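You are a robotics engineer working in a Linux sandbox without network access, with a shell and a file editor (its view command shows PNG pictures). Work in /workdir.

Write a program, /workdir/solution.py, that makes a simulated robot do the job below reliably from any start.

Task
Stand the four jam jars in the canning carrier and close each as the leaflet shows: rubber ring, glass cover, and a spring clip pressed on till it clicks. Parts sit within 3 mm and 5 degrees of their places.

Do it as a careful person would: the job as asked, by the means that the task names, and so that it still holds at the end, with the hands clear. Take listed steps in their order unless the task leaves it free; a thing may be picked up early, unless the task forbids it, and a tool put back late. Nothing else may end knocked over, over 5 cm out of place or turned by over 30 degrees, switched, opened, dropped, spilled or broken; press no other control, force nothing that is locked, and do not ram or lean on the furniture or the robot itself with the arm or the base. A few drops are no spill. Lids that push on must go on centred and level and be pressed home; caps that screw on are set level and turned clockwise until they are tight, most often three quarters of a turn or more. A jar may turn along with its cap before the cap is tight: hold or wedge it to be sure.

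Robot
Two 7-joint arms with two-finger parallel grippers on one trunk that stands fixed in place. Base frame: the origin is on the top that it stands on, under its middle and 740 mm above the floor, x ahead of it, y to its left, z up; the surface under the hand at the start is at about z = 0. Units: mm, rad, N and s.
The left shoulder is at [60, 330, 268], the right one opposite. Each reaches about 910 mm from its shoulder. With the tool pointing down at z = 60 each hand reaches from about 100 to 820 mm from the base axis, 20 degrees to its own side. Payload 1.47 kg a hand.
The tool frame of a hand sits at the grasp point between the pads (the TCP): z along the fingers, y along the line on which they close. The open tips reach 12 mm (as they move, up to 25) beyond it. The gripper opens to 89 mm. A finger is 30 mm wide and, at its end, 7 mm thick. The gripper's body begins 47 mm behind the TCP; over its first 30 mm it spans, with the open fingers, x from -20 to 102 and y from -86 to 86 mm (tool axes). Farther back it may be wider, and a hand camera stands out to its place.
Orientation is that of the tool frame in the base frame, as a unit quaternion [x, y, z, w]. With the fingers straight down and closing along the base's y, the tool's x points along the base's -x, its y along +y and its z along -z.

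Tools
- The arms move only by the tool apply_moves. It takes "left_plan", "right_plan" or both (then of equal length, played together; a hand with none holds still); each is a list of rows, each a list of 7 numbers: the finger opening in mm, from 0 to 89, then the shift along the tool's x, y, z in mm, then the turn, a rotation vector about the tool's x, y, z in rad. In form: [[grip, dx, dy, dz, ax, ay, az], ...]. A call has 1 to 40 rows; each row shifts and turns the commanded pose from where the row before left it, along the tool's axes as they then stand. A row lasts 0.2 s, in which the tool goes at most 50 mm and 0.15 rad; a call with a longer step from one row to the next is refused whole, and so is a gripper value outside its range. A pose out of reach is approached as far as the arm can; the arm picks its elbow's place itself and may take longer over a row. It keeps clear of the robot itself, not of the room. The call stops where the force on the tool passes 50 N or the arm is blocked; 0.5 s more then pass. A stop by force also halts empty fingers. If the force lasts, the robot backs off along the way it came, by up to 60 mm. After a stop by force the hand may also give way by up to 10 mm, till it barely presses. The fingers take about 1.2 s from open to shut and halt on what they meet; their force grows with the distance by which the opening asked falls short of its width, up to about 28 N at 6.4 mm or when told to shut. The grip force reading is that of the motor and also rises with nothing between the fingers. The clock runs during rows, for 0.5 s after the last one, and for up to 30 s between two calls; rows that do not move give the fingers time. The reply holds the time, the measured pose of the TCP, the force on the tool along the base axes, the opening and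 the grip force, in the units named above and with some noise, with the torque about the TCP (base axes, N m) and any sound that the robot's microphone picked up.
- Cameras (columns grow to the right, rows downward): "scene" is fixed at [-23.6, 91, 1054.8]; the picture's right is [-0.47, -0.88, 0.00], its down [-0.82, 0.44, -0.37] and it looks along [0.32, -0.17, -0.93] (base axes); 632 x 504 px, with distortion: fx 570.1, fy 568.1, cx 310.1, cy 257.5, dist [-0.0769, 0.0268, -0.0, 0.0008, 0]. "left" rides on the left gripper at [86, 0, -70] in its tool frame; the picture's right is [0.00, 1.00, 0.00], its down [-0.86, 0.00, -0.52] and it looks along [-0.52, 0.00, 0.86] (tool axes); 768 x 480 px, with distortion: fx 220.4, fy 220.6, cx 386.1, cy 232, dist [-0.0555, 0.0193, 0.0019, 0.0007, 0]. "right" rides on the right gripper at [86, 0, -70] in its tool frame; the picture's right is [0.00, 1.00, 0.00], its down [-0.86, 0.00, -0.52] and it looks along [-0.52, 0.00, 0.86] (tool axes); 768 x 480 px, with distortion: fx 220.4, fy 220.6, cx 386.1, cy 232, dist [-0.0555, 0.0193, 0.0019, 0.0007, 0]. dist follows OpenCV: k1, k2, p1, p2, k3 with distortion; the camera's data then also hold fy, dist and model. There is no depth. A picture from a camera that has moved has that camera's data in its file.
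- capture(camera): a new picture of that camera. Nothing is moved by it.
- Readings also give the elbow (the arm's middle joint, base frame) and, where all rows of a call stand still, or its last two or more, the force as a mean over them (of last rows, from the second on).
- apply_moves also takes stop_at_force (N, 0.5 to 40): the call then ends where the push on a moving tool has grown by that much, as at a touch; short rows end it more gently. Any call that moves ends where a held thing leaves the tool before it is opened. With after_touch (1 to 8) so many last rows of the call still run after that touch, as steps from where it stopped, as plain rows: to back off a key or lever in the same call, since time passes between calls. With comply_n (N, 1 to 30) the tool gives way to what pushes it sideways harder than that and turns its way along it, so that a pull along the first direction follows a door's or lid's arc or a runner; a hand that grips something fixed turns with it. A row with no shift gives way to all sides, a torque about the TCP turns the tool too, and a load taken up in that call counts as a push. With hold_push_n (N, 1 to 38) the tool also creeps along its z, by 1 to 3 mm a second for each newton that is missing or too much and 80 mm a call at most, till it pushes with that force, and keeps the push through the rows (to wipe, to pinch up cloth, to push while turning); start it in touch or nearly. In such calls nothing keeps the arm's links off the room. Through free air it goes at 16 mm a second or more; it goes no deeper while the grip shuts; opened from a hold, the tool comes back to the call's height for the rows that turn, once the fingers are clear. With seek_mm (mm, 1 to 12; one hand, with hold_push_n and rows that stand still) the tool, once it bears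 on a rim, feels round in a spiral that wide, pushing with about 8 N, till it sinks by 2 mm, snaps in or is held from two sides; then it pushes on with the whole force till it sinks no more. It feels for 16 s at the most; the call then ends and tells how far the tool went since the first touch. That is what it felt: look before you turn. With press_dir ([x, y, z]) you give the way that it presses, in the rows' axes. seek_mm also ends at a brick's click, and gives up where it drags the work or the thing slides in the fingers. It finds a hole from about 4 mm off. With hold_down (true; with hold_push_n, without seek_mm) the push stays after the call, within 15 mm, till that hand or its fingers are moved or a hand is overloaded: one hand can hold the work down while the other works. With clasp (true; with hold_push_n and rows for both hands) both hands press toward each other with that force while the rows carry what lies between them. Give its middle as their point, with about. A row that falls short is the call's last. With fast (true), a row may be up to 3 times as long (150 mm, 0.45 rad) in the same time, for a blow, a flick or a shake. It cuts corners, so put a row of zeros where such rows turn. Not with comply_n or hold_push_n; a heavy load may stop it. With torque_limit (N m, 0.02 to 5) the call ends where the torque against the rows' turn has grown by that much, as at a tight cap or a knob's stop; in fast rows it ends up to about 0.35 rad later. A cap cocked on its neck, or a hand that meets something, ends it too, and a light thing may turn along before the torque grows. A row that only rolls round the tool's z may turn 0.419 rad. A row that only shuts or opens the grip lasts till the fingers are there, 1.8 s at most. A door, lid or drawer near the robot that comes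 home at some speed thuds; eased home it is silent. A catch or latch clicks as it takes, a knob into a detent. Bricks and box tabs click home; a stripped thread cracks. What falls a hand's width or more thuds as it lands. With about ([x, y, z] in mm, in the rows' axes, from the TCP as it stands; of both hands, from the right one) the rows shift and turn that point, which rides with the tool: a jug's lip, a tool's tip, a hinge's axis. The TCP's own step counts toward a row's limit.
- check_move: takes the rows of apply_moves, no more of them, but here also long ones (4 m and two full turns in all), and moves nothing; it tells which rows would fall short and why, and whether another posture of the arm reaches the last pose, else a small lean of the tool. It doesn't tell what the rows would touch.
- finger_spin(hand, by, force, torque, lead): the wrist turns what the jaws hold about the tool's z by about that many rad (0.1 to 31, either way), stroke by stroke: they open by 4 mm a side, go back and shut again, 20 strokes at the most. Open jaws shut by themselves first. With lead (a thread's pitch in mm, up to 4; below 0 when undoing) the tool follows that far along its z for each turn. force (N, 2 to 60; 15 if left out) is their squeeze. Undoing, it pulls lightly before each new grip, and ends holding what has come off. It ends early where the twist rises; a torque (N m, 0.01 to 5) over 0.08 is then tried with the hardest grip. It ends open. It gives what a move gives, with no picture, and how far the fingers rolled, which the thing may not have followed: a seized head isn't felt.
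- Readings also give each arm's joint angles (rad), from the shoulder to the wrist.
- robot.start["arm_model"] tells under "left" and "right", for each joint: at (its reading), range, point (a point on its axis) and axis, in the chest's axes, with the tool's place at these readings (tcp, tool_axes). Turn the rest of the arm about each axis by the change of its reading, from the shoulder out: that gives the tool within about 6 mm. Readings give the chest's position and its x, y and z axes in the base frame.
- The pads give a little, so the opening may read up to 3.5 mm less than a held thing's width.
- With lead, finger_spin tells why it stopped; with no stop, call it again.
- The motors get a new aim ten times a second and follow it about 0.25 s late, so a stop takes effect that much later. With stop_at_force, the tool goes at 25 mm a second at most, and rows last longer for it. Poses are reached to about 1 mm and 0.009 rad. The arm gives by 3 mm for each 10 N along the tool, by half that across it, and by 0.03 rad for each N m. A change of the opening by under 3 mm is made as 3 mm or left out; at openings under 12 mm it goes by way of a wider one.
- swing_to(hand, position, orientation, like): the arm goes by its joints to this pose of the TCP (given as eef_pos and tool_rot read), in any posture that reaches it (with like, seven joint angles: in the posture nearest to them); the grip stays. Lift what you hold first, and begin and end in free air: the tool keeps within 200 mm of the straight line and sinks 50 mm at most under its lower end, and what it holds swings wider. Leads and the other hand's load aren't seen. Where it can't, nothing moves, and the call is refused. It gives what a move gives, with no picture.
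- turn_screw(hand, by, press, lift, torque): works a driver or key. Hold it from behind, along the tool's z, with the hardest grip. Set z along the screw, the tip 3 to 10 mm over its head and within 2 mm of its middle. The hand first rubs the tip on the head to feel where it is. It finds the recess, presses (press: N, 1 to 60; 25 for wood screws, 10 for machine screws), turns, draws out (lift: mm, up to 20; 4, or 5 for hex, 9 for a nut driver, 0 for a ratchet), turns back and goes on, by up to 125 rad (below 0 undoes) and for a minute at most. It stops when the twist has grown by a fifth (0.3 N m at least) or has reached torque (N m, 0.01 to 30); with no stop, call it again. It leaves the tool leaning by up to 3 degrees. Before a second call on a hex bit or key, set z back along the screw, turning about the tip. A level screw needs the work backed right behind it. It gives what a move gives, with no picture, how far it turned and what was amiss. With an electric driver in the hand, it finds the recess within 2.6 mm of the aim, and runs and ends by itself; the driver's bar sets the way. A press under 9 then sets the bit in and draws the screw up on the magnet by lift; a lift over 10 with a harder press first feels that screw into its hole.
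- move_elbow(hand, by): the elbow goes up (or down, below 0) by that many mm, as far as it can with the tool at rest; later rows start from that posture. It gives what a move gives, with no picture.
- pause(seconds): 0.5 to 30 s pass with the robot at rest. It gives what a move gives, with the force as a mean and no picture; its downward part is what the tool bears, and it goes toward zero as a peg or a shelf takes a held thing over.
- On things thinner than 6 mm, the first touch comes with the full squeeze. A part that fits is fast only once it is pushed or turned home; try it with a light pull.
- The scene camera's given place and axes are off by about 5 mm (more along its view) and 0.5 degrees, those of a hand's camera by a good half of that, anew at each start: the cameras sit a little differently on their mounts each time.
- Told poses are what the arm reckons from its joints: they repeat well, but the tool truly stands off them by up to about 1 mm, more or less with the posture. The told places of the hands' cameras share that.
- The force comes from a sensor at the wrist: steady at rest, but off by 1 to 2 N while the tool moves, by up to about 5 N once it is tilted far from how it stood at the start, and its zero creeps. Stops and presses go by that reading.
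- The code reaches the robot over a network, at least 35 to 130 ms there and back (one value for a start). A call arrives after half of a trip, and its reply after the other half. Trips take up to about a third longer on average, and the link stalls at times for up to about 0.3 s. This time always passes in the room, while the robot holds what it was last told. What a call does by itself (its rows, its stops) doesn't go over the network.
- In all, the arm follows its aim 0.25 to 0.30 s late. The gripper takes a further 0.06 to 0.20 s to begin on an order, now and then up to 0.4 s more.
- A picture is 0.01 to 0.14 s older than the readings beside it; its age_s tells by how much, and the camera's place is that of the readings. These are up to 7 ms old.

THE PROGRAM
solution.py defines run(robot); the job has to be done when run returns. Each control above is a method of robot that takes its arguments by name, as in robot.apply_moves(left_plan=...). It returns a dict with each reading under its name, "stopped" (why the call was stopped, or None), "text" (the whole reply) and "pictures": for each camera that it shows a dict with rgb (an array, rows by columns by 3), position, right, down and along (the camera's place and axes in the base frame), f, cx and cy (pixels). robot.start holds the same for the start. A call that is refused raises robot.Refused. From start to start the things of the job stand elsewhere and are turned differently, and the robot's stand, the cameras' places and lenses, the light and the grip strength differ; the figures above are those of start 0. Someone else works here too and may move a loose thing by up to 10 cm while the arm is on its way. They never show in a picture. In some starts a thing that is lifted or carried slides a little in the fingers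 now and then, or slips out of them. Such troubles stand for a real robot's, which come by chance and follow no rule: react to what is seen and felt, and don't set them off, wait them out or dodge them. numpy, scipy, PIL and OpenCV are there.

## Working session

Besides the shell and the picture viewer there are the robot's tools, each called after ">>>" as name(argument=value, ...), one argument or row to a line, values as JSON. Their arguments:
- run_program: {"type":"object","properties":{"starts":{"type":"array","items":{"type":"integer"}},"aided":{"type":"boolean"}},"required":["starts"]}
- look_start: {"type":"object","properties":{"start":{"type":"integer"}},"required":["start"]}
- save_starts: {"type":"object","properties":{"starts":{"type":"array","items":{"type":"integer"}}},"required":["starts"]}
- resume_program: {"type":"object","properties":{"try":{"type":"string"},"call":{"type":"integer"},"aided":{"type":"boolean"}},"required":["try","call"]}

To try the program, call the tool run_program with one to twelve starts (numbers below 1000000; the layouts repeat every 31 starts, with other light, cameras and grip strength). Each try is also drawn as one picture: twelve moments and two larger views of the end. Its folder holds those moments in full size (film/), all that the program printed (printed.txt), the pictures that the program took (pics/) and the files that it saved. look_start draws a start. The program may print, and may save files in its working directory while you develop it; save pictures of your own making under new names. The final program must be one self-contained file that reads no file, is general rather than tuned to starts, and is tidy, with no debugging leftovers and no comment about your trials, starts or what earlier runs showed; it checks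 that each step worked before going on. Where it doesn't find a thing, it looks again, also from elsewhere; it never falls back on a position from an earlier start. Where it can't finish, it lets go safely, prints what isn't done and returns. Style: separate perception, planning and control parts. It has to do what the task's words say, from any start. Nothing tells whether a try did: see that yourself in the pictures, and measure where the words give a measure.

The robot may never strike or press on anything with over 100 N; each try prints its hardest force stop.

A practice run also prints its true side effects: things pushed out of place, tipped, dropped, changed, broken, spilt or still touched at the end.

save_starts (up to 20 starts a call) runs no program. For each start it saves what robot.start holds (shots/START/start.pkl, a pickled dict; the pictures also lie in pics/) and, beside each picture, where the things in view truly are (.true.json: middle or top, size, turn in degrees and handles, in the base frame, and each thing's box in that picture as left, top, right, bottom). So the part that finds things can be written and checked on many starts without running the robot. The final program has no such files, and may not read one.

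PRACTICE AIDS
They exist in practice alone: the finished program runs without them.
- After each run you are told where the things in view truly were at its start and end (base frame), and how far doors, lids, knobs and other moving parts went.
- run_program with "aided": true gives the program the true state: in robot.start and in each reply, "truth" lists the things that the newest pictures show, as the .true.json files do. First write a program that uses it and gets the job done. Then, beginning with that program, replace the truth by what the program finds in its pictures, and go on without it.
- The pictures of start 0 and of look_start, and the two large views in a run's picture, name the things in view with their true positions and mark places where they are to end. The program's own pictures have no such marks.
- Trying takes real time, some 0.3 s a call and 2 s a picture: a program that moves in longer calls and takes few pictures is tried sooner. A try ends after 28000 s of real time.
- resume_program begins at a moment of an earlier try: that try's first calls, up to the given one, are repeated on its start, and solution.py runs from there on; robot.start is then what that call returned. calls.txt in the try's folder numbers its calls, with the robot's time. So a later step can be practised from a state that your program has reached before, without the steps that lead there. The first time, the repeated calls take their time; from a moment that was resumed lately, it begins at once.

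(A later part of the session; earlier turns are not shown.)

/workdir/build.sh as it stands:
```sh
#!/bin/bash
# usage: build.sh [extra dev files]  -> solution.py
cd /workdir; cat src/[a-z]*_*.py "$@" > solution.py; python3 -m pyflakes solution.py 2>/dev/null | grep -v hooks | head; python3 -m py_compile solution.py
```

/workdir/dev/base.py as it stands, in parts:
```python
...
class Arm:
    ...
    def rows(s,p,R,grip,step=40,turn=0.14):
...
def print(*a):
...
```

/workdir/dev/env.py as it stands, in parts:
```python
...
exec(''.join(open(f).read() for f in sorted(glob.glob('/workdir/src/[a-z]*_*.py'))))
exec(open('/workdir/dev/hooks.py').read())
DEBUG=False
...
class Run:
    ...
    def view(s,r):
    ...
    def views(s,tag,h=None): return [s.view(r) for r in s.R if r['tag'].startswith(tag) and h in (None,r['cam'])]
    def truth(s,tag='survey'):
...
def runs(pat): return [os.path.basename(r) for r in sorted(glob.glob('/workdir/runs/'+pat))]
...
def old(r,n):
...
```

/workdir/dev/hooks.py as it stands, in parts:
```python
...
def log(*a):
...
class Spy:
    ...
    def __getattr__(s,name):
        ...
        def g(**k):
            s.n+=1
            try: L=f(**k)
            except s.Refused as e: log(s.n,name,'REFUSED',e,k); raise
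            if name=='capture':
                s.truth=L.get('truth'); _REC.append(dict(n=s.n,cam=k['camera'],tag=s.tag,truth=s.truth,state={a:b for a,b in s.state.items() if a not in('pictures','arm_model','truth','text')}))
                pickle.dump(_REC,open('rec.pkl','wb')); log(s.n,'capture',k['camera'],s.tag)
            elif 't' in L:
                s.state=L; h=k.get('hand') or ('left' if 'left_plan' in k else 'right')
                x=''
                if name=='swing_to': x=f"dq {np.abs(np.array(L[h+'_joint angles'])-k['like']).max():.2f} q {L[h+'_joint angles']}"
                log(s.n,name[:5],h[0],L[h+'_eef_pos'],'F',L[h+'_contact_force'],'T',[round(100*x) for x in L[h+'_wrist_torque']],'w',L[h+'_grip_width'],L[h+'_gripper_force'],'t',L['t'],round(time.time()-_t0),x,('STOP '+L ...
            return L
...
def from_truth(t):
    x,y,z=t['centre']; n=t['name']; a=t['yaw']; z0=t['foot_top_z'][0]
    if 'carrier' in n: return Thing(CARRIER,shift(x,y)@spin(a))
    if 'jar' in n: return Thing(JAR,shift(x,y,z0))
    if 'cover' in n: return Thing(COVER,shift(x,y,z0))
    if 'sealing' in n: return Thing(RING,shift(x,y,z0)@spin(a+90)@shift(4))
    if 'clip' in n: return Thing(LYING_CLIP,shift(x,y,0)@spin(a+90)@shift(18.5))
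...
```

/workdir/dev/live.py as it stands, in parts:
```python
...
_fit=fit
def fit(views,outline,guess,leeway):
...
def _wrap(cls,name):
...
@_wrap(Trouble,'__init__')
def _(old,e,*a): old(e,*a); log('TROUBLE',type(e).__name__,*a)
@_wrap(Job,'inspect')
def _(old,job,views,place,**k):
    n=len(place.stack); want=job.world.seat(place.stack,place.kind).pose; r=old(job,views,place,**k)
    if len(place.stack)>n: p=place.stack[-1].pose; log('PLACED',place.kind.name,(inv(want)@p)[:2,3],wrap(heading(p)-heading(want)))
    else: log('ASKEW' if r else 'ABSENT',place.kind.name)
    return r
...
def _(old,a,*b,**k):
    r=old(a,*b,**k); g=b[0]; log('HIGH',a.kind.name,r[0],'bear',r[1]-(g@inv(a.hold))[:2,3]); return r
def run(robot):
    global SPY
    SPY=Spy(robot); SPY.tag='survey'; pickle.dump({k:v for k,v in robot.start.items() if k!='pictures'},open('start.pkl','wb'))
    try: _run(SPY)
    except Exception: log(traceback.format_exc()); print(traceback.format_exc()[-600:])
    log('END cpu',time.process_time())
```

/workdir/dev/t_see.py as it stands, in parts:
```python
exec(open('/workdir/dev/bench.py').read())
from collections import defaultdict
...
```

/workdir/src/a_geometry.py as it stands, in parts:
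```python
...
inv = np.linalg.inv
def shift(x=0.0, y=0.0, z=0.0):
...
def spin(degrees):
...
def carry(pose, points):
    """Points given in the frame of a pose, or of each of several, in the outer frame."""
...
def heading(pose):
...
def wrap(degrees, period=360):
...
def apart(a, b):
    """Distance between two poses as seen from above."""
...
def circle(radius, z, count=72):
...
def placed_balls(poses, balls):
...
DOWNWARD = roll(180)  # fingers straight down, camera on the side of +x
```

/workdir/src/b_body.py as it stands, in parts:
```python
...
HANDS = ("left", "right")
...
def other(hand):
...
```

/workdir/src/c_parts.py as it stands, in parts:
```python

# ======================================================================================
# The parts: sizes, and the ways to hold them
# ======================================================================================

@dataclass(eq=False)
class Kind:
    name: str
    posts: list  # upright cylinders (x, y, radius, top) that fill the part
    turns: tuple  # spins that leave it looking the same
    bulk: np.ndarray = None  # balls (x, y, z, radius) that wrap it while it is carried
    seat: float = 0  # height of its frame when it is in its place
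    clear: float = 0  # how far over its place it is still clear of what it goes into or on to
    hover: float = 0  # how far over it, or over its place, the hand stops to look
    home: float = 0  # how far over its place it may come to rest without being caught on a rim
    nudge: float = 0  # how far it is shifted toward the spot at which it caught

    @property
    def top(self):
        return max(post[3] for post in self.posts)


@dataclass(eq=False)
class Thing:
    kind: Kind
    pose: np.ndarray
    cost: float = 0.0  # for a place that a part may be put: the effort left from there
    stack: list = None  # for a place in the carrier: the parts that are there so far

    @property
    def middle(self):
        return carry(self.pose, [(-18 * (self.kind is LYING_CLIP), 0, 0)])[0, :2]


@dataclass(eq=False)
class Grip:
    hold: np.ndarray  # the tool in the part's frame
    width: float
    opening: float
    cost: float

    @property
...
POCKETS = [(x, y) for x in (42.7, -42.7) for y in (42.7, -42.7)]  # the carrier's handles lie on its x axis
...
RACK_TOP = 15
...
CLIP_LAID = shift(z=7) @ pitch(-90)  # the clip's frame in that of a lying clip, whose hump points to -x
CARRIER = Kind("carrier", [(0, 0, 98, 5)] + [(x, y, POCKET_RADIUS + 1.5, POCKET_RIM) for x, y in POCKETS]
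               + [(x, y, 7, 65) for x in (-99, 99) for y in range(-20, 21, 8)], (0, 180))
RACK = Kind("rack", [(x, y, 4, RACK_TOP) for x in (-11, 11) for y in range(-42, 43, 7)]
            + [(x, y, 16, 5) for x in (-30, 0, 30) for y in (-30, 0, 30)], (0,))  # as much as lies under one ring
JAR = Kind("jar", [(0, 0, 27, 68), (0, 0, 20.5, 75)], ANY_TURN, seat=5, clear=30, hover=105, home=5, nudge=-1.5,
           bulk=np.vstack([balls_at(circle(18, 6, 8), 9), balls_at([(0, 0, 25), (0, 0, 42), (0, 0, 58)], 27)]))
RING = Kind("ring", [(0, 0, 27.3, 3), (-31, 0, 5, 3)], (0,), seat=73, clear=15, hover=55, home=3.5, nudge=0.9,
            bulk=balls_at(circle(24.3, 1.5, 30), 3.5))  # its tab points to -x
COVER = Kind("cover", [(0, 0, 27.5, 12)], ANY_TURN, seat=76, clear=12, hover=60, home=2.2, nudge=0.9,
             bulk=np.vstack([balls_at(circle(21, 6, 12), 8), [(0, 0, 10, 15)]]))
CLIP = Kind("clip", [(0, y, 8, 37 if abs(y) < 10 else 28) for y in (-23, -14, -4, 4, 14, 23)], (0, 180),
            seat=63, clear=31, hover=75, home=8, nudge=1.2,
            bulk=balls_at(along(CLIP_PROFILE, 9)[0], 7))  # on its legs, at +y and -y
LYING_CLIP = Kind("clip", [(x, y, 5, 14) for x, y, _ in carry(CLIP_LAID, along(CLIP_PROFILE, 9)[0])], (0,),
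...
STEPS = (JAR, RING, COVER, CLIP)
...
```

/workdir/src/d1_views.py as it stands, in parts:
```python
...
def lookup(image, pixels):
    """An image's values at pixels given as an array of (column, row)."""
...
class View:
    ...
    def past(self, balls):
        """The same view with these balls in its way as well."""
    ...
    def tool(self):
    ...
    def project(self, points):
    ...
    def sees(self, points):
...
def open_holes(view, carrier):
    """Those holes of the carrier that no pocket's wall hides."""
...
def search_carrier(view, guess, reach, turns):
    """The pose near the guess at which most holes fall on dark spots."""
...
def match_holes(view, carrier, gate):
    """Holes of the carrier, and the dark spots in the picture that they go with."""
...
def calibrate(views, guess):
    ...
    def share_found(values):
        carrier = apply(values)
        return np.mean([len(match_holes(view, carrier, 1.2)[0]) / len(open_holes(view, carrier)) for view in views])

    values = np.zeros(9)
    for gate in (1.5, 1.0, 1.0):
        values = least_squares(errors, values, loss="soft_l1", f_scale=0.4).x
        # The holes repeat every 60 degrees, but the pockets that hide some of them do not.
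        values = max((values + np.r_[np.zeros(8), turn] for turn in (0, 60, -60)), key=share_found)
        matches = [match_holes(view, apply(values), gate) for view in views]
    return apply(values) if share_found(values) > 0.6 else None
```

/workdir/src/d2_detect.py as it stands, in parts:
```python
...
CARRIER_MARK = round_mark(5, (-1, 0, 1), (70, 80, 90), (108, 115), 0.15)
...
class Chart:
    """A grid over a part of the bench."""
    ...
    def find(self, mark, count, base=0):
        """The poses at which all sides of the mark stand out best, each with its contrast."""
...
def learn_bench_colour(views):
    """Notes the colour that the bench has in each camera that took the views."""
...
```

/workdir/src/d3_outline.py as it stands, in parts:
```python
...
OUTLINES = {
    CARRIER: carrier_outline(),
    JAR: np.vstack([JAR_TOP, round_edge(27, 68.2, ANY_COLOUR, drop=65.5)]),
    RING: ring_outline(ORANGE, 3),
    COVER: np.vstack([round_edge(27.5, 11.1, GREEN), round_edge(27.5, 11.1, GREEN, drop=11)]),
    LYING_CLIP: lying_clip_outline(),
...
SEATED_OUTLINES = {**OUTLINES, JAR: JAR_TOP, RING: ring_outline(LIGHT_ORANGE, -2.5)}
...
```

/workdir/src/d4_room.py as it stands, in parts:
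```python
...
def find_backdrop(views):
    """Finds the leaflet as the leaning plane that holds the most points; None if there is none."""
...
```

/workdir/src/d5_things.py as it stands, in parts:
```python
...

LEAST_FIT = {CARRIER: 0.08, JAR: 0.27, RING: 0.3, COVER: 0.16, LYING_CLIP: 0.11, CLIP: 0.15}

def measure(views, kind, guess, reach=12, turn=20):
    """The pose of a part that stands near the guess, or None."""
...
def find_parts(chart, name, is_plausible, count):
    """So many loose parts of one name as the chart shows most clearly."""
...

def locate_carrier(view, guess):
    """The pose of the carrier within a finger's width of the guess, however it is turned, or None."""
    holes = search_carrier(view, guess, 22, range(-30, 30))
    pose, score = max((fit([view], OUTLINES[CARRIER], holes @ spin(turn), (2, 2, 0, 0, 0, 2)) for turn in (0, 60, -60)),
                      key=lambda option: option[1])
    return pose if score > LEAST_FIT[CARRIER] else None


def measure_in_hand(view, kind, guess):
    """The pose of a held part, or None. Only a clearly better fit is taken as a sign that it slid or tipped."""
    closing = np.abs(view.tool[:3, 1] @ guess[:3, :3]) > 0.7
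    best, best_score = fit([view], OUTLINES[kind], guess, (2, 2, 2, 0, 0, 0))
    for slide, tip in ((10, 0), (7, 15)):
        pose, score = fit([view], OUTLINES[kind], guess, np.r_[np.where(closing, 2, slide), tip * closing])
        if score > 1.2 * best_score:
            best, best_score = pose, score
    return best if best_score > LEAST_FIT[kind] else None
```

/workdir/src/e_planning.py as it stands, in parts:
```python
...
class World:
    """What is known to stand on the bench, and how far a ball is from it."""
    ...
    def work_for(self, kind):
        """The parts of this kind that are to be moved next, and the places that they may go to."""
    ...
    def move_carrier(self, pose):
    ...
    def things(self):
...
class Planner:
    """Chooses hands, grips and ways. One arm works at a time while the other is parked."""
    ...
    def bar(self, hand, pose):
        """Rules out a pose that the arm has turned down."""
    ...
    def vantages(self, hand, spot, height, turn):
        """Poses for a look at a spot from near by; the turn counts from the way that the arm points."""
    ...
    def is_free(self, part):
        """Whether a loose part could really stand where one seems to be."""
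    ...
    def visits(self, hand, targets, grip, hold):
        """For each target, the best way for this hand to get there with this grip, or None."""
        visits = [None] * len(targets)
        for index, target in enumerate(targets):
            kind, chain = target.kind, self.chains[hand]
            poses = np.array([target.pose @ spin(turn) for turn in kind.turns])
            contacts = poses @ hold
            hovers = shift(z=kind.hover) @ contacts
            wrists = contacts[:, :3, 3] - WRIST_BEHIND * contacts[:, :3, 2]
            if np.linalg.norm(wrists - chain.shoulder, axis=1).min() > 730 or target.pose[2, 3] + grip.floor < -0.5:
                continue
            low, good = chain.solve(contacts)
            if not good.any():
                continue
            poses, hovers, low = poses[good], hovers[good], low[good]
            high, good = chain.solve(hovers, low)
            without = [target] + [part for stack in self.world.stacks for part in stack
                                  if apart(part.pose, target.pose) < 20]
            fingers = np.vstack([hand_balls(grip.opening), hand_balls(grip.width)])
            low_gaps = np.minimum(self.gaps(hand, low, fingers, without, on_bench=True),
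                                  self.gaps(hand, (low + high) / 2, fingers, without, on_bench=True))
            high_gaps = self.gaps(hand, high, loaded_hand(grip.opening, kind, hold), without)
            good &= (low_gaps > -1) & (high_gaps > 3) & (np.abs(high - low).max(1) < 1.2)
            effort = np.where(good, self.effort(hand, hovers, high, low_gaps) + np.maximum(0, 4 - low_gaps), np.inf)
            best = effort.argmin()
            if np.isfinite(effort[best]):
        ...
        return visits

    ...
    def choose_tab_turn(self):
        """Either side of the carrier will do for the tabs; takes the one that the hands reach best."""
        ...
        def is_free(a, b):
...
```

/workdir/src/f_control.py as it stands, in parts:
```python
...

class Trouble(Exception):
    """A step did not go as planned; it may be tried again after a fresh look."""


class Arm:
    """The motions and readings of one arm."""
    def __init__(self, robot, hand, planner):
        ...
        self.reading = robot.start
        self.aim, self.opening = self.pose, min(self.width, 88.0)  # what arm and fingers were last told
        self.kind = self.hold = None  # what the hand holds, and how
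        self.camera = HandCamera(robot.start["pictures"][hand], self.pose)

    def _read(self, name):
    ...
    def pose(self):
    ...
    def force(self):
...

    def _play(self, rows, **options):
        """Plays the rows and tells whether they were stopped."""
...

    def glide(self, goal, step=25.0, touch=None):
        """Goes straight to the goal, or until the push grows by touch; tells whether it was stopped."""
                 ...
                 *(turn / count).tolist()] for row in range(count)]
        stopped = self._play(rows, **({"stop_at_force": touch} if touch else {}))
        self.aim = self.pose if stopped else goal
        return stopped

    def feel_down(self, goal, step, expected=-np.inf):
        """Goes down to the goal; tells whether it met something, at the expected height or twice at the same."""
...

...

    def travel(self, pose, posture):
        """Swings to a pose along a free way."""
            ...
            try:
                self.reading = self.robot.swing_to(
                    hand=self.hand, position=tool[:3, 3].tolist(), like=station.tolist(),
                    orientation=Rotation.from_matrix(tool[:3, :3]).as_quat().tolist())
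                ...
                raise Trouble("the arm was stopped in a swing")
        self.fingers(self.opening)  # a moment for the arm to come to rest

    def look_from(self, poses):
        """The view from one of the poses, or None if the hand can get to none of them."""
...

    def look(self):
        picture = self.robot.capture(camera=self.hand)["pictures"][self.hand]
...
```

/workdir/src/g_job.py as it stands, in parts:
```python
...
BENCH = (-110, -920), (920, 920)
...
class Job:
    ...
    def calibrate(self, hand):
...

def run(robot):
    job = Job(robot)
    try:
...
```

```bash
cd /workdir && cat > dev/t_present.py <<'EOF'
exec(open('/workdir/dev/bench.py').read())
# colours over the pockets, by what truly stands there
out={}
for a in runs(sys.argv[1]):
    r=Run(a); learn_bench_colour(r.views('survey')[:12])
    for rec in r.R[12::2]:
        T=rec['truth'] or []; C=[t for t in T if 'carrier' in t['name']]
        if not C: continue
        v=r.view(rec); car=from_truth(C[0]).pose
        if v.pose[2,3]>420: continue
        for P in POCKETS:
            p=car@shift(*P)
            if np.linalg.norm(v.pose[:2,3]-p[:2,3])>150: continue
            near=[t for t in T if np.hypot(*(np.array(t['centre'][:2])-p[:2,3]))<30 and 'carrier' not in t['name']]
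            if any(t['foot_top_z'][0]>77 or ('jar' in t['name'] and t['foot_top_z'][0]>7) or ('seal' in t['name'] and abs(t['foot_top_z'][0]-73)>1.5)or ('clip' in t['name'] and t['foot_top_z'][0]>66) for t in near): continue
            lev=max([1+[k in t['name'] for k in('jar','seal','cover','clip')].index(True) for t in near],default=0)
            if near: p=shift(*[t for t in near if 'seal' not in t['name']][0]['centre'][:2]) if any('seal' not in t['name'] for t in near) else p
            pts=carry(p,np.vstack([circle(5,76,8),circle(10,76,12)])); s=v.sees(pts)
            if s.mean()<0.8: continue
            c=np.median(lookup(v.log,v.project(pts[s]))-v.camera.bench_colour,0)
            sc=[_fit([v],SEATED_OUTLINES[k],shift(*p[:2,3],k.seat),(8,8,0,0,0,0))[1] if lev in (i,i+1) else np.nan for i,k in ((0,JAR),(2,COVER))] if '_fit' in globals() else [fit([v],SEATED_OUTLINES[k],shift(*p[:2,3],k.seat),(8,8,0,0,0,0))[1] if lev in (i,i+1) else np.nan for i,k in ((0,JAR),(2,COVER))]
            out.setdefault((lev,a),[]).append(np.r_[c,c@(0.15,-1,0.7),c@(-1,1,0),sc])
for k in sorted(out): D=np.array(out[k]); print(k[0],k[1][-6:],len(D),'rgb',np.median(D[:,:3],0),'jam',np.percentile(D[:,3],[2,50,98]),'green',np.percentile(D[:,4],[2,50,98]),'fit',np.nan_to_num(np.percentile(D[:,5+(k[0]>1)],[2,50,98])))
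EOF
python3 dev/t_present.py '01[56]*' 2>&1 | tail -30
```

```text
0 start0 26 rgb [-0.19 -0.09  0.09] jam [-0.04  0.06  0.25] green [-0.04  0.12  0.19] fit [0.12 0.2  0.39]
0 start1 16 rgb [-0.03  0.16  0.41] jam [-0.08  0.1   0.23] green [0.02 0.18 0.21] fit [0.09 0.18 0.37]
0 start2 21 rgb [-0.22 -0.05  0.1 ] jam [-0.05  0.07  0.26] green [-0.02  0.11  0.2 ] fit [0.13 0.18 0.4 ]
0 start3 17 rgb [-0.28 -0.14 -0.02] jam [-0.    0.16  0.25] green [-0.03  0.17  0.2 ] fit [0.09 0.23 0.41]
0 start0 21 rgb [-0.22 -0.15  0.06] jam [-0.03  0.13  0.26] green [-0.03  0.15  0.2 ] fit [0.12 0.18 0.4 ]
0 start2 38 rgb [-0.16  0.    0.21] jam [-0.05  0.15  0.26] green [-0.    0.19  0.21] fit [0.09 0.23 0.38]
1 start0 12 rgb [-0.66 -1.16 -0.74] jam [0.23 0.58 0.77] green [-0.7  -0.45  0.03] fit [0.35 0.5  0.57]
1 start1 15 rgb [-0.33 -0.43 -0.06] jam [0.19 0.34 0.59] green [-0.42 -0.1   0.08] fit [0.38 0.49 0.58]
1 start2 13 rgb [-0.7  -1.2  -0.69] jam [0.2  0.57 0.63] green [-0.81 -0.33  0.07] fit [0.45 0.51 0.56]
1 start3 13 rgb [-0.43 -0.55 -0.19] jam [0.24 0.35 0.56] green [-0.5  -0.11  0.05] fit [0.37 0.51 0.6 ]
1 start0 11 rgb [-0.6  -0.93 -0.5 ] jam [0.23 0.5  0.75] green [-0.68 -0.36  0.04] fit [0.46 0.53 0.57]
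1 start2 20 rgb [-0.42 -0.57 -0.2 ] jam [0.19 0.37 0.65] green [-0.56 -0.15  0.08] fit [0.38 0.48 0.56]
2 start0 22 rgb [-0.49 -0.68 -0.29] jam [0.19 0.41 0.66] green [-0.6  -0.18  0.1 ] fit [0.   0.03 0.09]
2 start1 6 rgb [-0.91 -1.38 -0.88] jam [0.26 0.62 0.64] green [-0.48 -0.45  0.09] fit [0.03 0.04 0.08]
2 start2 8 rgb [-0.94 -1.13 -0.75] jam [0.33 0.47 0.69] green [-0.58 -0.2  -0.04] fit [-0.02  0.03  0.05]
2 start3 2 rgb [-0.62 -0.75 -0.38] jam [0.3  0.39 0.47] green [-0.29 -0.13  0.04] fit [0.04 0.05 0.05]
2 start0 17 rgb [-0.34 -0.44 -0.09] jam [0.19 0.33 0.73] green [-0.68 -0.12  0.07] fit [-0.03  0.02  0.08]
2 start2 28 rgb [-0.51 -0.78 -0.35] jam [0.24 0.44 0.64] green [-0.52 -0.24  0.03] fit [-0.01  0.02  0.06]
3 start0 19 rgb [-0.18  0.2   0.36] jam [0.01 0.03 0.05] green [0.3  0.38 0.4 ] fit [0.25 0.32 0.4 ]
3 start0 15 rgb [-0.22  0.18  0.33] jam [0.02 0.03 0.05] green [0.3  0.39 0.41] fit [0.11 0.25 0.39]
4 start0 1 rgb [-0.03  0.2   0.45] jam [0.11 0.11 0.11] green [0.22 0.22 0.22] fit [0. 0. 0.]
```

```bash
cd /workdir && HALF=110 F=1.6 python3 dev/show.py -r 016_start2 220 016_start0 724 924 && echo ok
```

```text
ok
```

View /workdir/view/a.png

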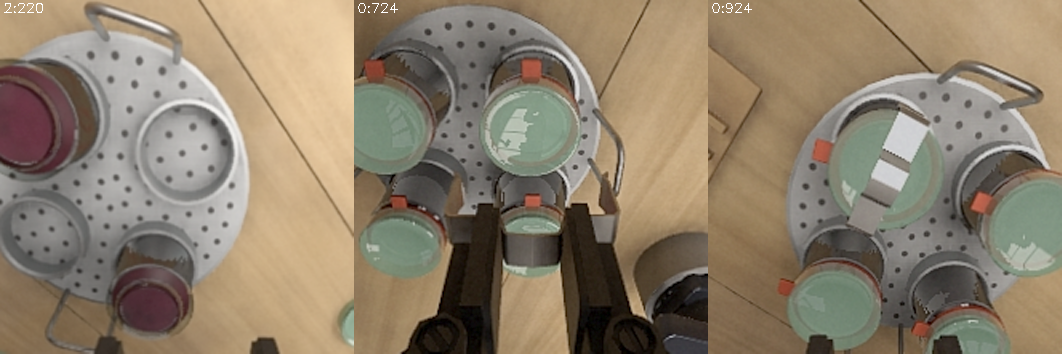

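```bash
cd /workdir && tail -3 runs/016_start0/log.txt | cut -c1-150; grep " t [0-9]" runs/016_start0/log.txt | tail -1 | cut -c1-170
python3 - <<'EOF'
def sub(path, old, new):
    s=open(path).read(); assert s.count(old)==1,(path,old,s.count(old)); open(path,'w').write(s.replace(old,new))

# parts
sub('src/c_parts.py','''    clear: float = 0  # how far over its place it is still clear of what it goes into or on to
''','''    rim: float = 0  # how far over its place it would catch on what it goes into or on to
    home: float = 0  # how far over its place it may come to rest if it has not caught there
''')
sub('src/c_parts.py','''    home: float = 0  # how far over its place it may come to rest without being caught on a rim
    nudge: float = 0  # how far it is shifted toward the spot at which it caught
''','')
sub('src/c_parts.py','clear=30, hover=105, home=5, nudge=-1.5,','rim=20, home=5, hover=105,')
sub('src/c_parts.py','clear=15, hover=55, home=3.5, nudge=0.9,','rim=7, home=3, hover=55,')
sub('src/c_parts.py','clear=12, hover=60, home=2.2, nudge=0.9,','rim=4, home=1.5, hover=60,')
sub('src/c_parts.py','seat=63, clear=31, hover=75, home=8, nudge=1.2,\n            bulk=','seat=63, rim=25, home=12, hover=75, bulk=')

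# perception
s=open('src/d5_things.py').read()
a=s.index('def locate_carrier'); b=s.index('def measure_in_hand')
s=s[:a]+'''def shows_jam(views, pose):
    """Tells a jar from an empty pocket, whose outline can look much the same."""
    spots = carry(pose, np.vstack([circle(6, 70, 8), circle(13, 70, 16)]))
    colours = [lookup(view.log, view.project(spots))[view.sees(spots)] - view.camera.bench_colour for view in views]
    return np.percentile(np.vstack(colours + [np.zeros(3)]) @ (1, -2, 1), 75) > 0.33


def spot_carrier(views):
    """Where the carrier roughly stands, or None."""
    found = Chart(views, *BENCH).find(CARRIER_MARK, 1)
    return found[0][0] if found else None


def locate_carrier(views, guess):
    """The pose of the carrier within a finger's width of the guess, however it is turned, or None."""
    options = [fit(views, OUTLINES[CARRIER], holes @ spin(turn), (2, 2, 0, 0, 0, 2))
               for holes in (search_carrier(view, guess, 22, range(-30, 30)) for view in views) for turn in (0, 60, -60)]
    pose, score = max(options, key=lambda option: option[1], default=(None, 0))
    return pose if score > LEAST_FIT[CARRIER] else None


'''+s[b:]
s=s.replace('LEAST_FIT = {','BENCH = (-110, -920), (920, 920)  # the corners of what the arms can reach\nLEAST_FIT = {')
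open('src/d5_things.py','w').write(s)
sub('src/d1_views.py','''        return np.mean([len(match_holes(view, carrier, 1.2)[0]) / len(open_holes(view, carrier)) for view in views])
''','''        return min(len(match_holes(view, carrier, 1.2)[0]) / (len(open_holes(view, carrier)) + 1) for view in views)
''')
sub('src/d1_views.py','share_found(values) > 0.6','share_found(values) > 0.45')

# planning
sub('src/e_planning.py','''            without = [target] + [part for stack in self.world.stacks for part in stack
                                  if apart(part.pose, target.pose) < 20]
''','''            without = [target] + [part for part in self.world.things() if part.stack is not None
                                  and apart(part.pose, target.pose) < 20]
''')
sub('src/c_parts.py','# for a place in the carrier: the parts that are there so far','# for a part or a place in the carrier: the parts that sit well in that pocket')

# control
s=open('src/f_control.py').read()
s=s.replace('''    @property
    def torque(self):
        return 1000 * self._read("wrist_torque")

''','')
s=s.replace('''        self.kind = self.hold = None  # what the hand holds, and how
''','''        self.kind = self.hold = self.span = None  # what the hand holds, how, and how wide that is
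        self.clicked = False  # whether a click has been heard since the hand took it
''')
a=s.index('    def _play'); b=s.index('    def glide')
s=s[:a]+'''    def _take(self, reading):
        """Takes in the reply to a move, and tells whether the move was stopped."""
        self.reading, stop = reading, reading["stopped"] or ""
        self.clicked |= any(sound in str(reading.get("heard")) for sound in ("snap", "click"))
        if stop:
            self.aim = self.pose
        if self.kind and ("left the tool" in stop or self.width < self.span - 6.5):
            name, self.kind, self.hold = self.kind.name, None, None
            raise Trouble(f"a {name} slipped out of the fingers")
        return bool(stop)

    def _play(self, rows, **options):
        return any(self._take(self.robot.apply_moves(**{f"{self.hand}_plan": rows[first:first + 40]}, **options))
                   for first in range(0, len(rows), 40))

'''+s[b:]
s=s.replace('''        stopped = self._play(rows, **({"stop_at_force": touch} if touch else {}))
        self.aim = self.pose if stopped else goal
        return stopped
''','''        self.aim = goal
        return self._play(rows, **({"stop_at_force": touch} if touch else {}))
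''')
a=s.index('    def feel_down'); b=s.index('    def travel')
s=s[:a]+'''    def feel_down(self, goal):
        """Goes down to the goal; tells whether it met something, as it has if it stops twice at the same height."""
        last = np.inf
        while self.glide(goal, 5, touch=4):
            if self.pose[2, 3] > last - 1:
                return True
            last = self.pose[2, 3]
        return False

    def descend(self, goal):
        """Goes down to a goal that should be in free air."""
        if self.feel_down(goal) and self.pose[2, 3] > goal[2, 3] + 2.5:
            raise Trouble("the hand met something on its way down")
        if np.linalg.norm(self.pose[:3, 3] - goal[:3, 3]) > 4.5:
            self.aim = self.pose
            raise Trouble("the arm fell short of its goal")

    def set_down(self, goal, beyond):
        """Lowers a part bit by bit until it stands, or to a little beyond the goal; gives how far over the goal it is."""
        rest, load, height = self.force[2], 0, self.aim[2, 3] - goal[2, 3]
        while load < 2.5 and self.pose[2, 3] > goal[2, 3] - beyond and height > -beyond - 4:
            height -= 1.5 if load < 0.8 else 0.7
            if self.glide(shift(z=height) @ goal):
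                raise Trouble("the hand met something on its way down")
            load = self.force[2] - rest
        return self.pose[2, 3] - goal[2, 3]

    def feel_home(self, goal):
        """Sets the held part on its place, trying a little to each side where it catches; tells whether it went home."""
        kind = self.kind
        for x, y in NUDGES:
            nudged = shift(*goal[:3, 0] * [x, x, 0] + goal[:3, 1] * [y, y, 0]) @ goal
            self.glide(shift(z=kind.rim + 3) @ nudged)
            if self.set_down(nudged, beyond=0 if kind is RING else 3) < kind.home:
                return True
            self.glide(shift(z=kind.rim + 3) @ nudged)
        return False

    def press(self):
        """Pushes straight down, bit by bit, until a click is heard or the push is as hard as it may be; then eases off."""
        start, spot, rest = self.aim, self.pose[:2, 3], self.force[2] - 2.5
        while not self.clicked and start[2, 3] - self.aim[2, 3] < 36 and self.force[2] - rest < 46:
            drift = self.pose[:2, 3] - spot
            if self.glide(shift(*-0.5 * drift, -2 if self.force[2] - rest < 40 else -0.7) @ self.aim):
                break
        self.glide(shift(z=self.pose[2, 3] - start[2, 3]) @ start, step=3)

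    def rise(self, height):
        self.glide(shift(z=height) @ self.aim, step=15)

    def fingers(self, opening):
        self.opening = float(opening)
        self._play([[self.opening, 0, 0, 0, 0, 0, 0]] * 2)

    def grasp(self, kind, grip, hold):
        self.fingers(max(0, grip.width - 12))
        if abs(self.width - grip.width) > 3.5:
            raise Trouble(f"the fingers missed a {kind.name}")
        self.kind, self.hold, self.span, self.clicked = kind, hold, self.width, False

    def release(self, opening, rise):
        self.kind = self.hold = None
        self.fingers(opening)
        self.rise(rise)

'''+s[b:]
a=s.index('            try:\n                self.reading = self.robot.swing_to'); b=s.index('        self.fingers(self.opening)  # a moment')
s=s[:a]+'''            try:
                reading = self.robot.swing_to(hand=self.hand, position=tool[:3, 3].tolist(), like=station.tolist(),
                                              orientation=Rotation.from_matrix(tool[:3, :3]).as_quat().tolist())
            except self.robot.Refused as refusal:
                self.planner.bar(self.hand, pose)
                raise Trouble(f"the arm refused a swing ({refusal})") from refusal
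            self.aim = tool
            if self._take(reading):
                self.planner.bar(self.hand, pose)
                raise Trouble("the arm was stopped in a swing")
'''+s[b:]
s=s.replace('''class Trouble(Exception):''','''NUDGES = [(0, 0), (1.5, 0), (-1.5, 0), (0.8, 1.3), (-0.8, -1.3), (-0.8, 1.3), (0.8, -1.3)]


class Trouble(Exception):''')
s=s.replace('''    def look(self):''','''    def look_around(self, spot, height, turns):
        """Views of a spot from near by."""
        views = (self.look_from(self.planner.vantages(self.hand, spot, height, turn)) for turn in turns)
        return [view for view in views if view]

    def look(self):''')
open('src/f_control.py','w').write(s)

open('src/g_job.py','w').write('''

# ======================================================================================
# The job
# ======================================================================================

# Where the left hand goes to look over the bench (x, y, z, turn); the right hand mirrors it.
OVERVIEW = [(380, 90, 330, 175), (380, 290, 330, -150), (380, 290, 330, -90),
            (340, 300, 330, -35), (410, 190, 330, 15), (360, 60, 330, 30)]
CLOSER_LOOKS = [(220, 120, 220, -20), (330, 30, 220, -60), (520, 60, 220, 140), (600, 200, 220, -170),
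                (520, 330, 220, -120), (430, 560, 220, -100), (260, 620, 220, -50), (260, 620, 220, 20)]
MOST_MOVES, MOST_TROUBLES = 30, 7  # for each kind of part
GOOD_FIT, FAIR_FIT = (2.2, 3.5), (3.0, 5.0)  # how far a part may sit from its place, in mm and degrees


class Moved(Trouble):
    """A part was found a little way from where it was thought to be."""


class Job:
    def __init__(self, robot):
        self.world = World()
        self.planner = Planner(robot.start, self.world)
        self.arms = {hand: Arm(robot, hand, self.planner) for hand in HANDS}
        self.misses = []  # spots at which a part was looked for in vain
        self.corrections = 0

    def arm(self, hand):
        """Gets the other arm out of the way, so that this one can work."""
        if self.planner.working != hand:
            self.park(other(hand))
            self.planner.working = hand
        return self.arms[hand]

    def park(self, hand):
        self.arms[hand].travel(*self.planner.parking[hand])
        self.planner.rest(hand, self.arms[hand].posture)

    def hands_in_turn(self):
        return sorted(HANDS, key=lambda hand: hand != self.planner.working)

    # ---- getting to know the bench

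    def survey(self, stations):
        views = []
        for hand in self.hands_in_turn():
            arm, side = self.arm(hand), 1 if hand == "left" else -1
            arm.fingers(88)
            for x, y, z, turn in stations:
                poses = [shift(x + more, side * y, z) @ spin(side * turn) @ DOWNWARD for more in (0, 50, -50)]
                views.append(arm.look_from(np.array(poses)))
        return [view.past(self.world.load()) for view in views if view]

    def calibrate_cameras(self, carrier):
        """Calibrates both cameras on the carrier, which stands near the given pose; tells whether that worked."""
        self.world.carrier = Thing(CARRIER, carrier)
        for hand in self.hands_in_turn():
            for height, turns in ((160, (100, 0, -100)), (130, (-50, 50, 150))):
                pose = calibrate(self.arm(hand).look_around(carrier[:2, 3], height, turns), carrier)
                if pose is not None:
                    carrier = self.world.carrier.pose = pose
                    break
            else:
                return False
        return True

    def get_bearings(self):
        for stations in (OVERVIEW, OVERVIEW + CLOSER_LOOKS, OVERVIEW):
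            views = self.survey(stations)
            learn_bench_colour(views)
            self.world.room = find_backdrop(views) or self.world.room
            carrier = spot_carrier(views)
            if carrier is not None and self.calibrate_cameras(carrier):
                self.world.room = find_backdrop(views) or self.world.room
                self.take_stock(views)
                return
        raise Trouble("the carrier was not found")

    def take_stock(self, views):
        """Finds all loose parts anew, with a closer search if any is missing."""
        if not self.find_loose_parts(views):
            self.find_loose_parts(views + self.survey(CLOSER_LOOKS))

    def find_loose_parts(self, views):
        """Tells whether all parts are accounted for."""
        world, chart = self.world, Chart(views, *BENCH)
        world.loose = [part for part in world.loose if part.stack is not None]

        def is_plausible(part):
            misses = sum(np.linalg.norm(part.middle - spot) < 15 for spot in self.misses)
            return misses < 2 and self.planner.is_free(part)

        for kind in STEPS:
            wanted = world.missing(kind) - sum(part.kind.name == kind.name for part in world.loose)
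            world.loose += find_parts(chart, kind.name, is_plausible, wanted)
            if kind is RING and not world.rack:
                world.rack = [Thing(RACK, ring.pose @ shift(z=-RACK_TOP)) for ring in world.loose if ring.pose[2, 3] > 0]
        world.on_bench += [thing.middle for thing in world.things()]
        return len(world.loose) == sum(map(world.missing, STEPS))

    # ---- taking a part

    def sight(self, arm, part, expected):
        """Measures a part that the hand is going for."""
        pose = measure([arm.look()], part.kind, expected)
        if pose is None:
            self.misses.append(part.middle)
            raise Trouble(f"a {part.kind.name} is not where it was seen")
        part.pose = pose
        if apart(pose, expected) > 5:
            raise Moved()
        return pose

    def pick(self, arm, visit, grip):
        part, pose = visit.target, visit.pose
        arm.fingers(grip.opening)
        arm.travel(visit.hover, visit.posture)
        for height in (part.kind.top - grip.floor + 6, 0):
            pose = self.sight(arm, part, pose)
            arm.descend(shift(z=height) @ pose @ grip.hold)
        view = arm.look()
        closer = measure([view], part.kind, pose, reach=2, turn=3)
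        # The pads centre the part and square it up between them; along them it stays where it is.
        x, _, z, _ = (inv(view.tool) @ (pose if closer is None else closer) @ grip.hold)[:, 3]
        arm.grasp(part.kind, grip, grip.hold @ shift(-x, 0, -z))
        self.world.loose.remove(part)
        arm.rise(part.kind.hover)
        self.check_hold(arm)

    def check_hold(self, arm):
        """Notes how the part sits in the hand, and gives the view past it."""
        view = arm.look()
        pose = measure_in_hand(view, arm.kind, view.tool @ inv(arm.hold))
        if pose is not None:
            arm.hold = inv(pose) @ view.tool
        return view.past(placed_balls(view.tool @ inv(arm.hold), arm.kind.bulk))

    # ---- putting it down

    def sight_seat(self, view, place):
        """Measures what the part is to go on, and gives the part's place as seen from here."""
        support = place.stack[-1] if place.stack else self.world.carrier
        pose = measure([view if place.stack else view.past(self.world.load())], support.kind, support.pose, 5, 3)
        if pose is None:
            raise Trouble(f"the {support.kind.name} is not where it was seen")
        support.pose = pose
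        return self.world.seat(place.stack, place.kind).pose

    def put_in_place(self, arm, visit, grip):
        place, kind = visit.target, arm.kind
        turn = inv(place.pose) @ visit.pose
        for height in (kind.rim + 13, kind.rim + 8):
            seat = self.sight_seat(self.check_hold(arm), place)
            arm.descend(shift(z=height) @ seat @ turn @ arm.hold)
        if not arm.feel_home(seat @ turn @ arm.hold):
            raise Trouble(f"a {kind.name} did not go home in its place")
        if kind is CLIP:
            arm.press()
        arm.release(grip.opening, kind.hover)
        if not self.inspect([arm.look()], place, arm.clicked):
            raise Trouble(f"a {kind.name} is not in its place")

    def put_on_bench(self, arm, visit, grip):
        kind = visit.target.kind
        self.check_hold(arm)
        goal = visit.pose @ (np.eye(4) if arm.kind is kind else inv(CLIP_LAID)) @ arm.hold
        arm.descend(shift(z=7) @ goal)
        arm.set_down(goal, beyond=5)
        arm.release(grip.opening, kind.hover)
        self.world.loose.append(Thing(kind, visit.pose))

    def inspect(self, views, place, clicked):
        """Tells whether there is a part at the place; one that sits badly is noted as still loose."""
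        kind, wanted = place.kind, self.world.seat(place.stack, place.kind).pose
        pose = measure(views, kind, wanted, reach=8, turn=15)
        if kind is CLIP and clicked:
            place.stack.append(Thing(kind, wanted if pose is None else pose, stack=place.stack))
        elif pose is None or (kind is JAR and not shows_jam(views, pose)):
            return False
        else:
            errors = apart(pose, wanted), abs(wrap(heading(pose) - heading(wanted)))
            sits_well = kind is not CLIP and np.less(errors, GOOD_FIT if self.corrections < 4 else FAIR_FIT).all()
            (place.stack if sits_well else self.world.loose).append(Thing(kind, pose, stack=place.stack))
            self.corrections += not sits_well
        return True

    # ---- getting out of trouble

    def free_hand(self, move):
        """Gets the working hand clear, and puts what it holds back where it was taken from."""
        arm = self.arms[self.planner.working]
        try:
            if arm.kind:
                arm.rise(np.clip(190 - arm.aim[2, 3], 0, 60))
                arm.travel(move.pick.hover, move.pick.posture)
                arm.feel_down(shift(z=7) @ move.pick.pose @ arm.hold)
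                arm.set_down(move.pick.pose @ arm.hold, beyond=3)
        except Trouble:
            if arm.kind:
                arm.feel_down(shift(z=-arm.aim[2, 3]) @ arm.aim)
        arm.release(move.grip.opening, np.clip(190 - arm.aim[2, 3], 0, 110))

    def check_carrier(self, arm, overview, place):
        """Measures the carrier anew, also if it has been moved, and looks whether a part has got to the place."""
        for guess in (self.world.carrier.pose, spot_carrier(overview)):
            if guess is not None:
                guess = shift(*guess[:3, 3]) @ spin(heading(self.world.carrier.pose))
                views = arm.look_around(guess[:2, 3], 190, (70, -70))
                pose = locate_carrier([view.past(self.world.load()) for view in views], guess)
                if pose is not None:
                    self.world.move_carrier(pose)
                    break
        if place.stack is not None:
            self.world.loose = [part for part in self.world.loose if part.stack is None]
            self.inspect(arm.look_around(self.world.seat(place.stack, place.kind).pose[:2, 3], 190, (-70, 70)),
                         place, arm.clicked)

    def recover(self, move, at_place):
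        """Looks at everything anew; at the carrier too if the hand had got as far as that."""
        self.free_hand(move)
        views = self.survey(OVERVIEW)
        if at_place:
            self.check_carrier(self.arm(move.hand), views, move.place.target)
        self.take_stock(views)

    # ---- the steps

    def next_move(self, kind):
        move = self.planner.next_move(*self.world.work_for(kind))
        if move is None:
            self.find_loose_parts(self.survey(OVERVIEW + CLOSER_LOOKS))
            move = self.planner.next_move(*self.world.work_for(kind))
        if move is None:
            raise Trouble(f"no {kind.name} was found that can be brought to its place")
        return move

    def carry_out(self, move):
        arm = self.arm(move.hand)
        self.pick(arm, move.pick, move.grip)
        arm.travel(move.place.hover, move.place.posture)
        put = self.put_on_bench if move.place.target.stack is None else self.put_in_place
        put(arm, move.place, move.grip)

    def fill(self, kind):
        """Puts a part of this kind in each of the four places."""
        troubles = 0
        for _ in range(MOST_MOVES):
            move = self.next_move(kind)
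            try:
                self.carry_out(move)
            except Moved:
                self.free_hand(move)
            except Trouble:
                troubles += 1
                self.recover(move, apart(self.arms[move.hand].pose, self.world.carrier.pose) < 150)
                if troubles == MOST_TROUBLES and self.world.missing(kind):
                    raise
            if not self.world.missing(kind):
                return
        raise Trouble(f"the {kind.name}s took too many moves")

    def work(self):
        self.get_bearings()
        for kind in STEPS:
            if kind is RING:
                self.planner.choose_tab_turn()
            self.fill(kind)

    def withdraw(self):
        try:
            self.park(self.planner.working)
        except Trouble:
            self.arms[self.planner.working].rise(60)


def run(robot):
    job = Job(robot)
    try:
        job.work()
    except Trouble as trouble:
        missing = ", ".join(f"{job.world.missing(kind)} of the {kind.name}s" for kind in STEPS if job.world.missing(kind))
        print(f"Not done, because {trouble}. Not in place: {missing}.")
    job.withdraw()
''')
sub('dev/live.py',"r=old(a,*b,**k); g=b[0]; log('HIGH',a.kind.name,r[0],'bear',r[1]-(g@inv(a.hold))[:2,3]); return r","r=old(a,*b,**k); log('HIGH',a.kind.name,r); return r")
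sub('dev/live.py',"def _(old,job,views,place,**k):","def _(old,job,views,place,*c):")
sub('dev/live.py',"r=old(job,views,place,**k)","r=old(job,views,place,*c)")
sub('dev/live.py',"log('TROUBLE',type(e).__name__,*a)","log('TROUBLE',*a or ['moved'])")
sub('dev/hooks.py',"'T',[round(100*x) for x in L[h+'_wrist_torque']],","")
s=open('dev/live.py').read()
s=s.replace('def run(robot):','''@_wrap(Arm,'press')
def _(old,a):
    n=len(SPY.forces); old(a); log('PRESS',a.clicked,'max',max(SPY.forces[n:]))
@_wrap(Arm,'_take')
def _(old,a,r):
    SPY.forces.append(r[a.hand+'_contact_force'][2]); return old(a,r)
def run(robot):''').replace("SPY.tag='survey';","SPY.tag='survey'; SPY.forces=[];")
open('dev/live.py','w').write(s)
open('ov','w').write('''#!/usr/bin/env python3
"ov pattern : one line a run"
import sys,glob,re
for f in sorted(glob.glob('/workdir/runs/'+sys.argv[1]+'/log.txt'),key=lambda f:(f.split('_start')[0],int(f.split('start')[1].split('/')[0]))):
    out=[]; t=''
    for n,l in enumerate(open(f),1):
        w=l.split()
        if not w: continue
        m=re.search(r' t ([0-9.]+) ([0-9]+)',l); t=m.groups() if m else t
        if w[0]=='MOVE':
            tilt=w[w.index('tilt')+1]; out.append('| '+w[2][:2]+w[1][0].upper()+(tilt if tilt!='0' else '')+('>' if 'spot' in w else ''))
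        elif w[0]=='HIGH' and float(w[2])>{'clip':8}.get(w[1],1): out.append('h%.1f'%float(w[2]))
        elif w[0]=='PRESS': out.append(('P' if w[1]=='True' else 'NOCLICK')+'%.0f'%float(w[3]))
        elif w[0]=='PLACED':
            x,y,a=map(float,re.findall(r'-?[0-9.]+',l)); d=(x*x+y*y)**.5
            out.append('ok'+('%.1f'%d if d>1.4 else '')+('a%.0f'%a if abs(a)>2 else ''))
        elif w[0] in('TROUBLE','NOMOVE','ASKEW','ABSENT','Traceback') or 'REFUSED' in w: out.append('<%d %s>'%(n,' '.join(w[w[0]=='TROUBLE':])[:44]))
        elif w[0]=='STOCK' and w[1]=='False': out.append('<%d short>'%n)
        elif w[0]=='END': out.append('END')
    print(f.split('/')[3],t,' '.join(out).replace(' ok |','').replace('| ',''))
''')
EOF
chmod +x ov; ./build.sh dev/hooks.py dev/live.py; python3 - <<'EOF'
import os; os.chdir('/tmp')
exec(open('/workdir/dev/env.py').read())
for a in runs('01[256]*'):
    r=Run(a); T=[t for t in r.truth() if t.kind is CARRIER][0]; res=[]
    V=[v for v in r.views('')[:22] if v.tool[2,3]<170 and v.tool[2,3]>120 and apart(v.tool,T.pose)<260][:6]
    for h in HANDS:
        vs=[v for v in V if v.camera is r.cam[h]][:3]; r.cam[h].correction=np.eye(4)
        p=calibrate(vs,shift(*T.pose[:3,3])) if vs else None
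        res.append((len(vs),None if p is None else [round(len(match_holes(v,p,1.2)[0])/(1+len(open_holes(v,p))),2) for v in vs]))
    print(a,res)
EOF
```

```text
NOMOVE [('clip', [221.0, -128.0])]
TROUBLE Trouble no clip was found that can be brought to its place
END cpu 57.37
1057 apply r [259.8, -619.9, 219.6] F [1.0, 0.4, -1.5] T [-5, 15, 4] w 88.4 0.1 t 1099.3 2579   
012_start1 [(1, None), (3, [0.99, 0.97, 0.96])]
012_start12 [(0, None), (3, [0.97, 0.99, 0.96])]
012_start16 [(3, [0.99, 0.98, 0.99]), (3, [0.99, 0.97, 0.66])]
012_start22 [(0, None), (3, [0.95, 0.9, 0.95])]
012_start23 [(2, [0.97, 0.89]), (3, [0.99, 0.96, 0.94])]
012_start30 [(0, None), (3, [0.99, 0.96, 0.99])]
012_start4 [(2, [0.99, 0.99]), (3, [0.99, 0.99, 0.99])]
012_start6 [(0, None), (3, [0.96, 0.91, 0.99])]
012_start8 [(2, [0.99, 0.99]), (3, [0.99, 0.99, 0.97])]
012_start9 [(1, None), (3, [0.94, 0.94, 0.96])]
015_start0 [(3, [0.99, 0.97, 0.97]), (3, [0.99, 0.99, 0.97])]
015_start1 [(3, [0.97, 0.97, 0.99]), (3, [0.99, 0.99, 0.99])]
015_start2 [(3, [0.99, 0.97, 0.99]), (3, [0.96, 0.99, 0.99])]
015_start3 [(3, [0.99, 0.97, 0.97]), (3, [0.96, 0.99, 0.97])]
016_start0 [(3, [0.97, 0.97, 0.97]), (3, [0.99, 0.99, 0.97])]
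016_start2 [(3, [0.99, 0.99, 0.99]), (3, [0.97, 0.99, 0.99])]
```

```bash
cd /workdir && python3 - <<'EOF'
def sub(path, old, new):
    s=open(path).read(); assert s.count(old)==1,(path,old,s.count(old)); open(path,'w').write(s.replace(old,new))
sub('src/f_control.py',"self.kind, self.hold, self.span, self.clicked = kind, hold, self.width, False","self.kind, self.hold, self.span = kind, hold, self.width")
sub('src/f_control.py',"since the hand took it","in the present move")
sub('src/g_job.py',"""        arm = self.arm(move.hand)
        self.pick(""","""        arm = self.arm(move.hand)
        arm.clicked = False
        self.pick(""")
EOF
./build.sh dev/hooks.py dev/live.py
```

```text
(no output)
```

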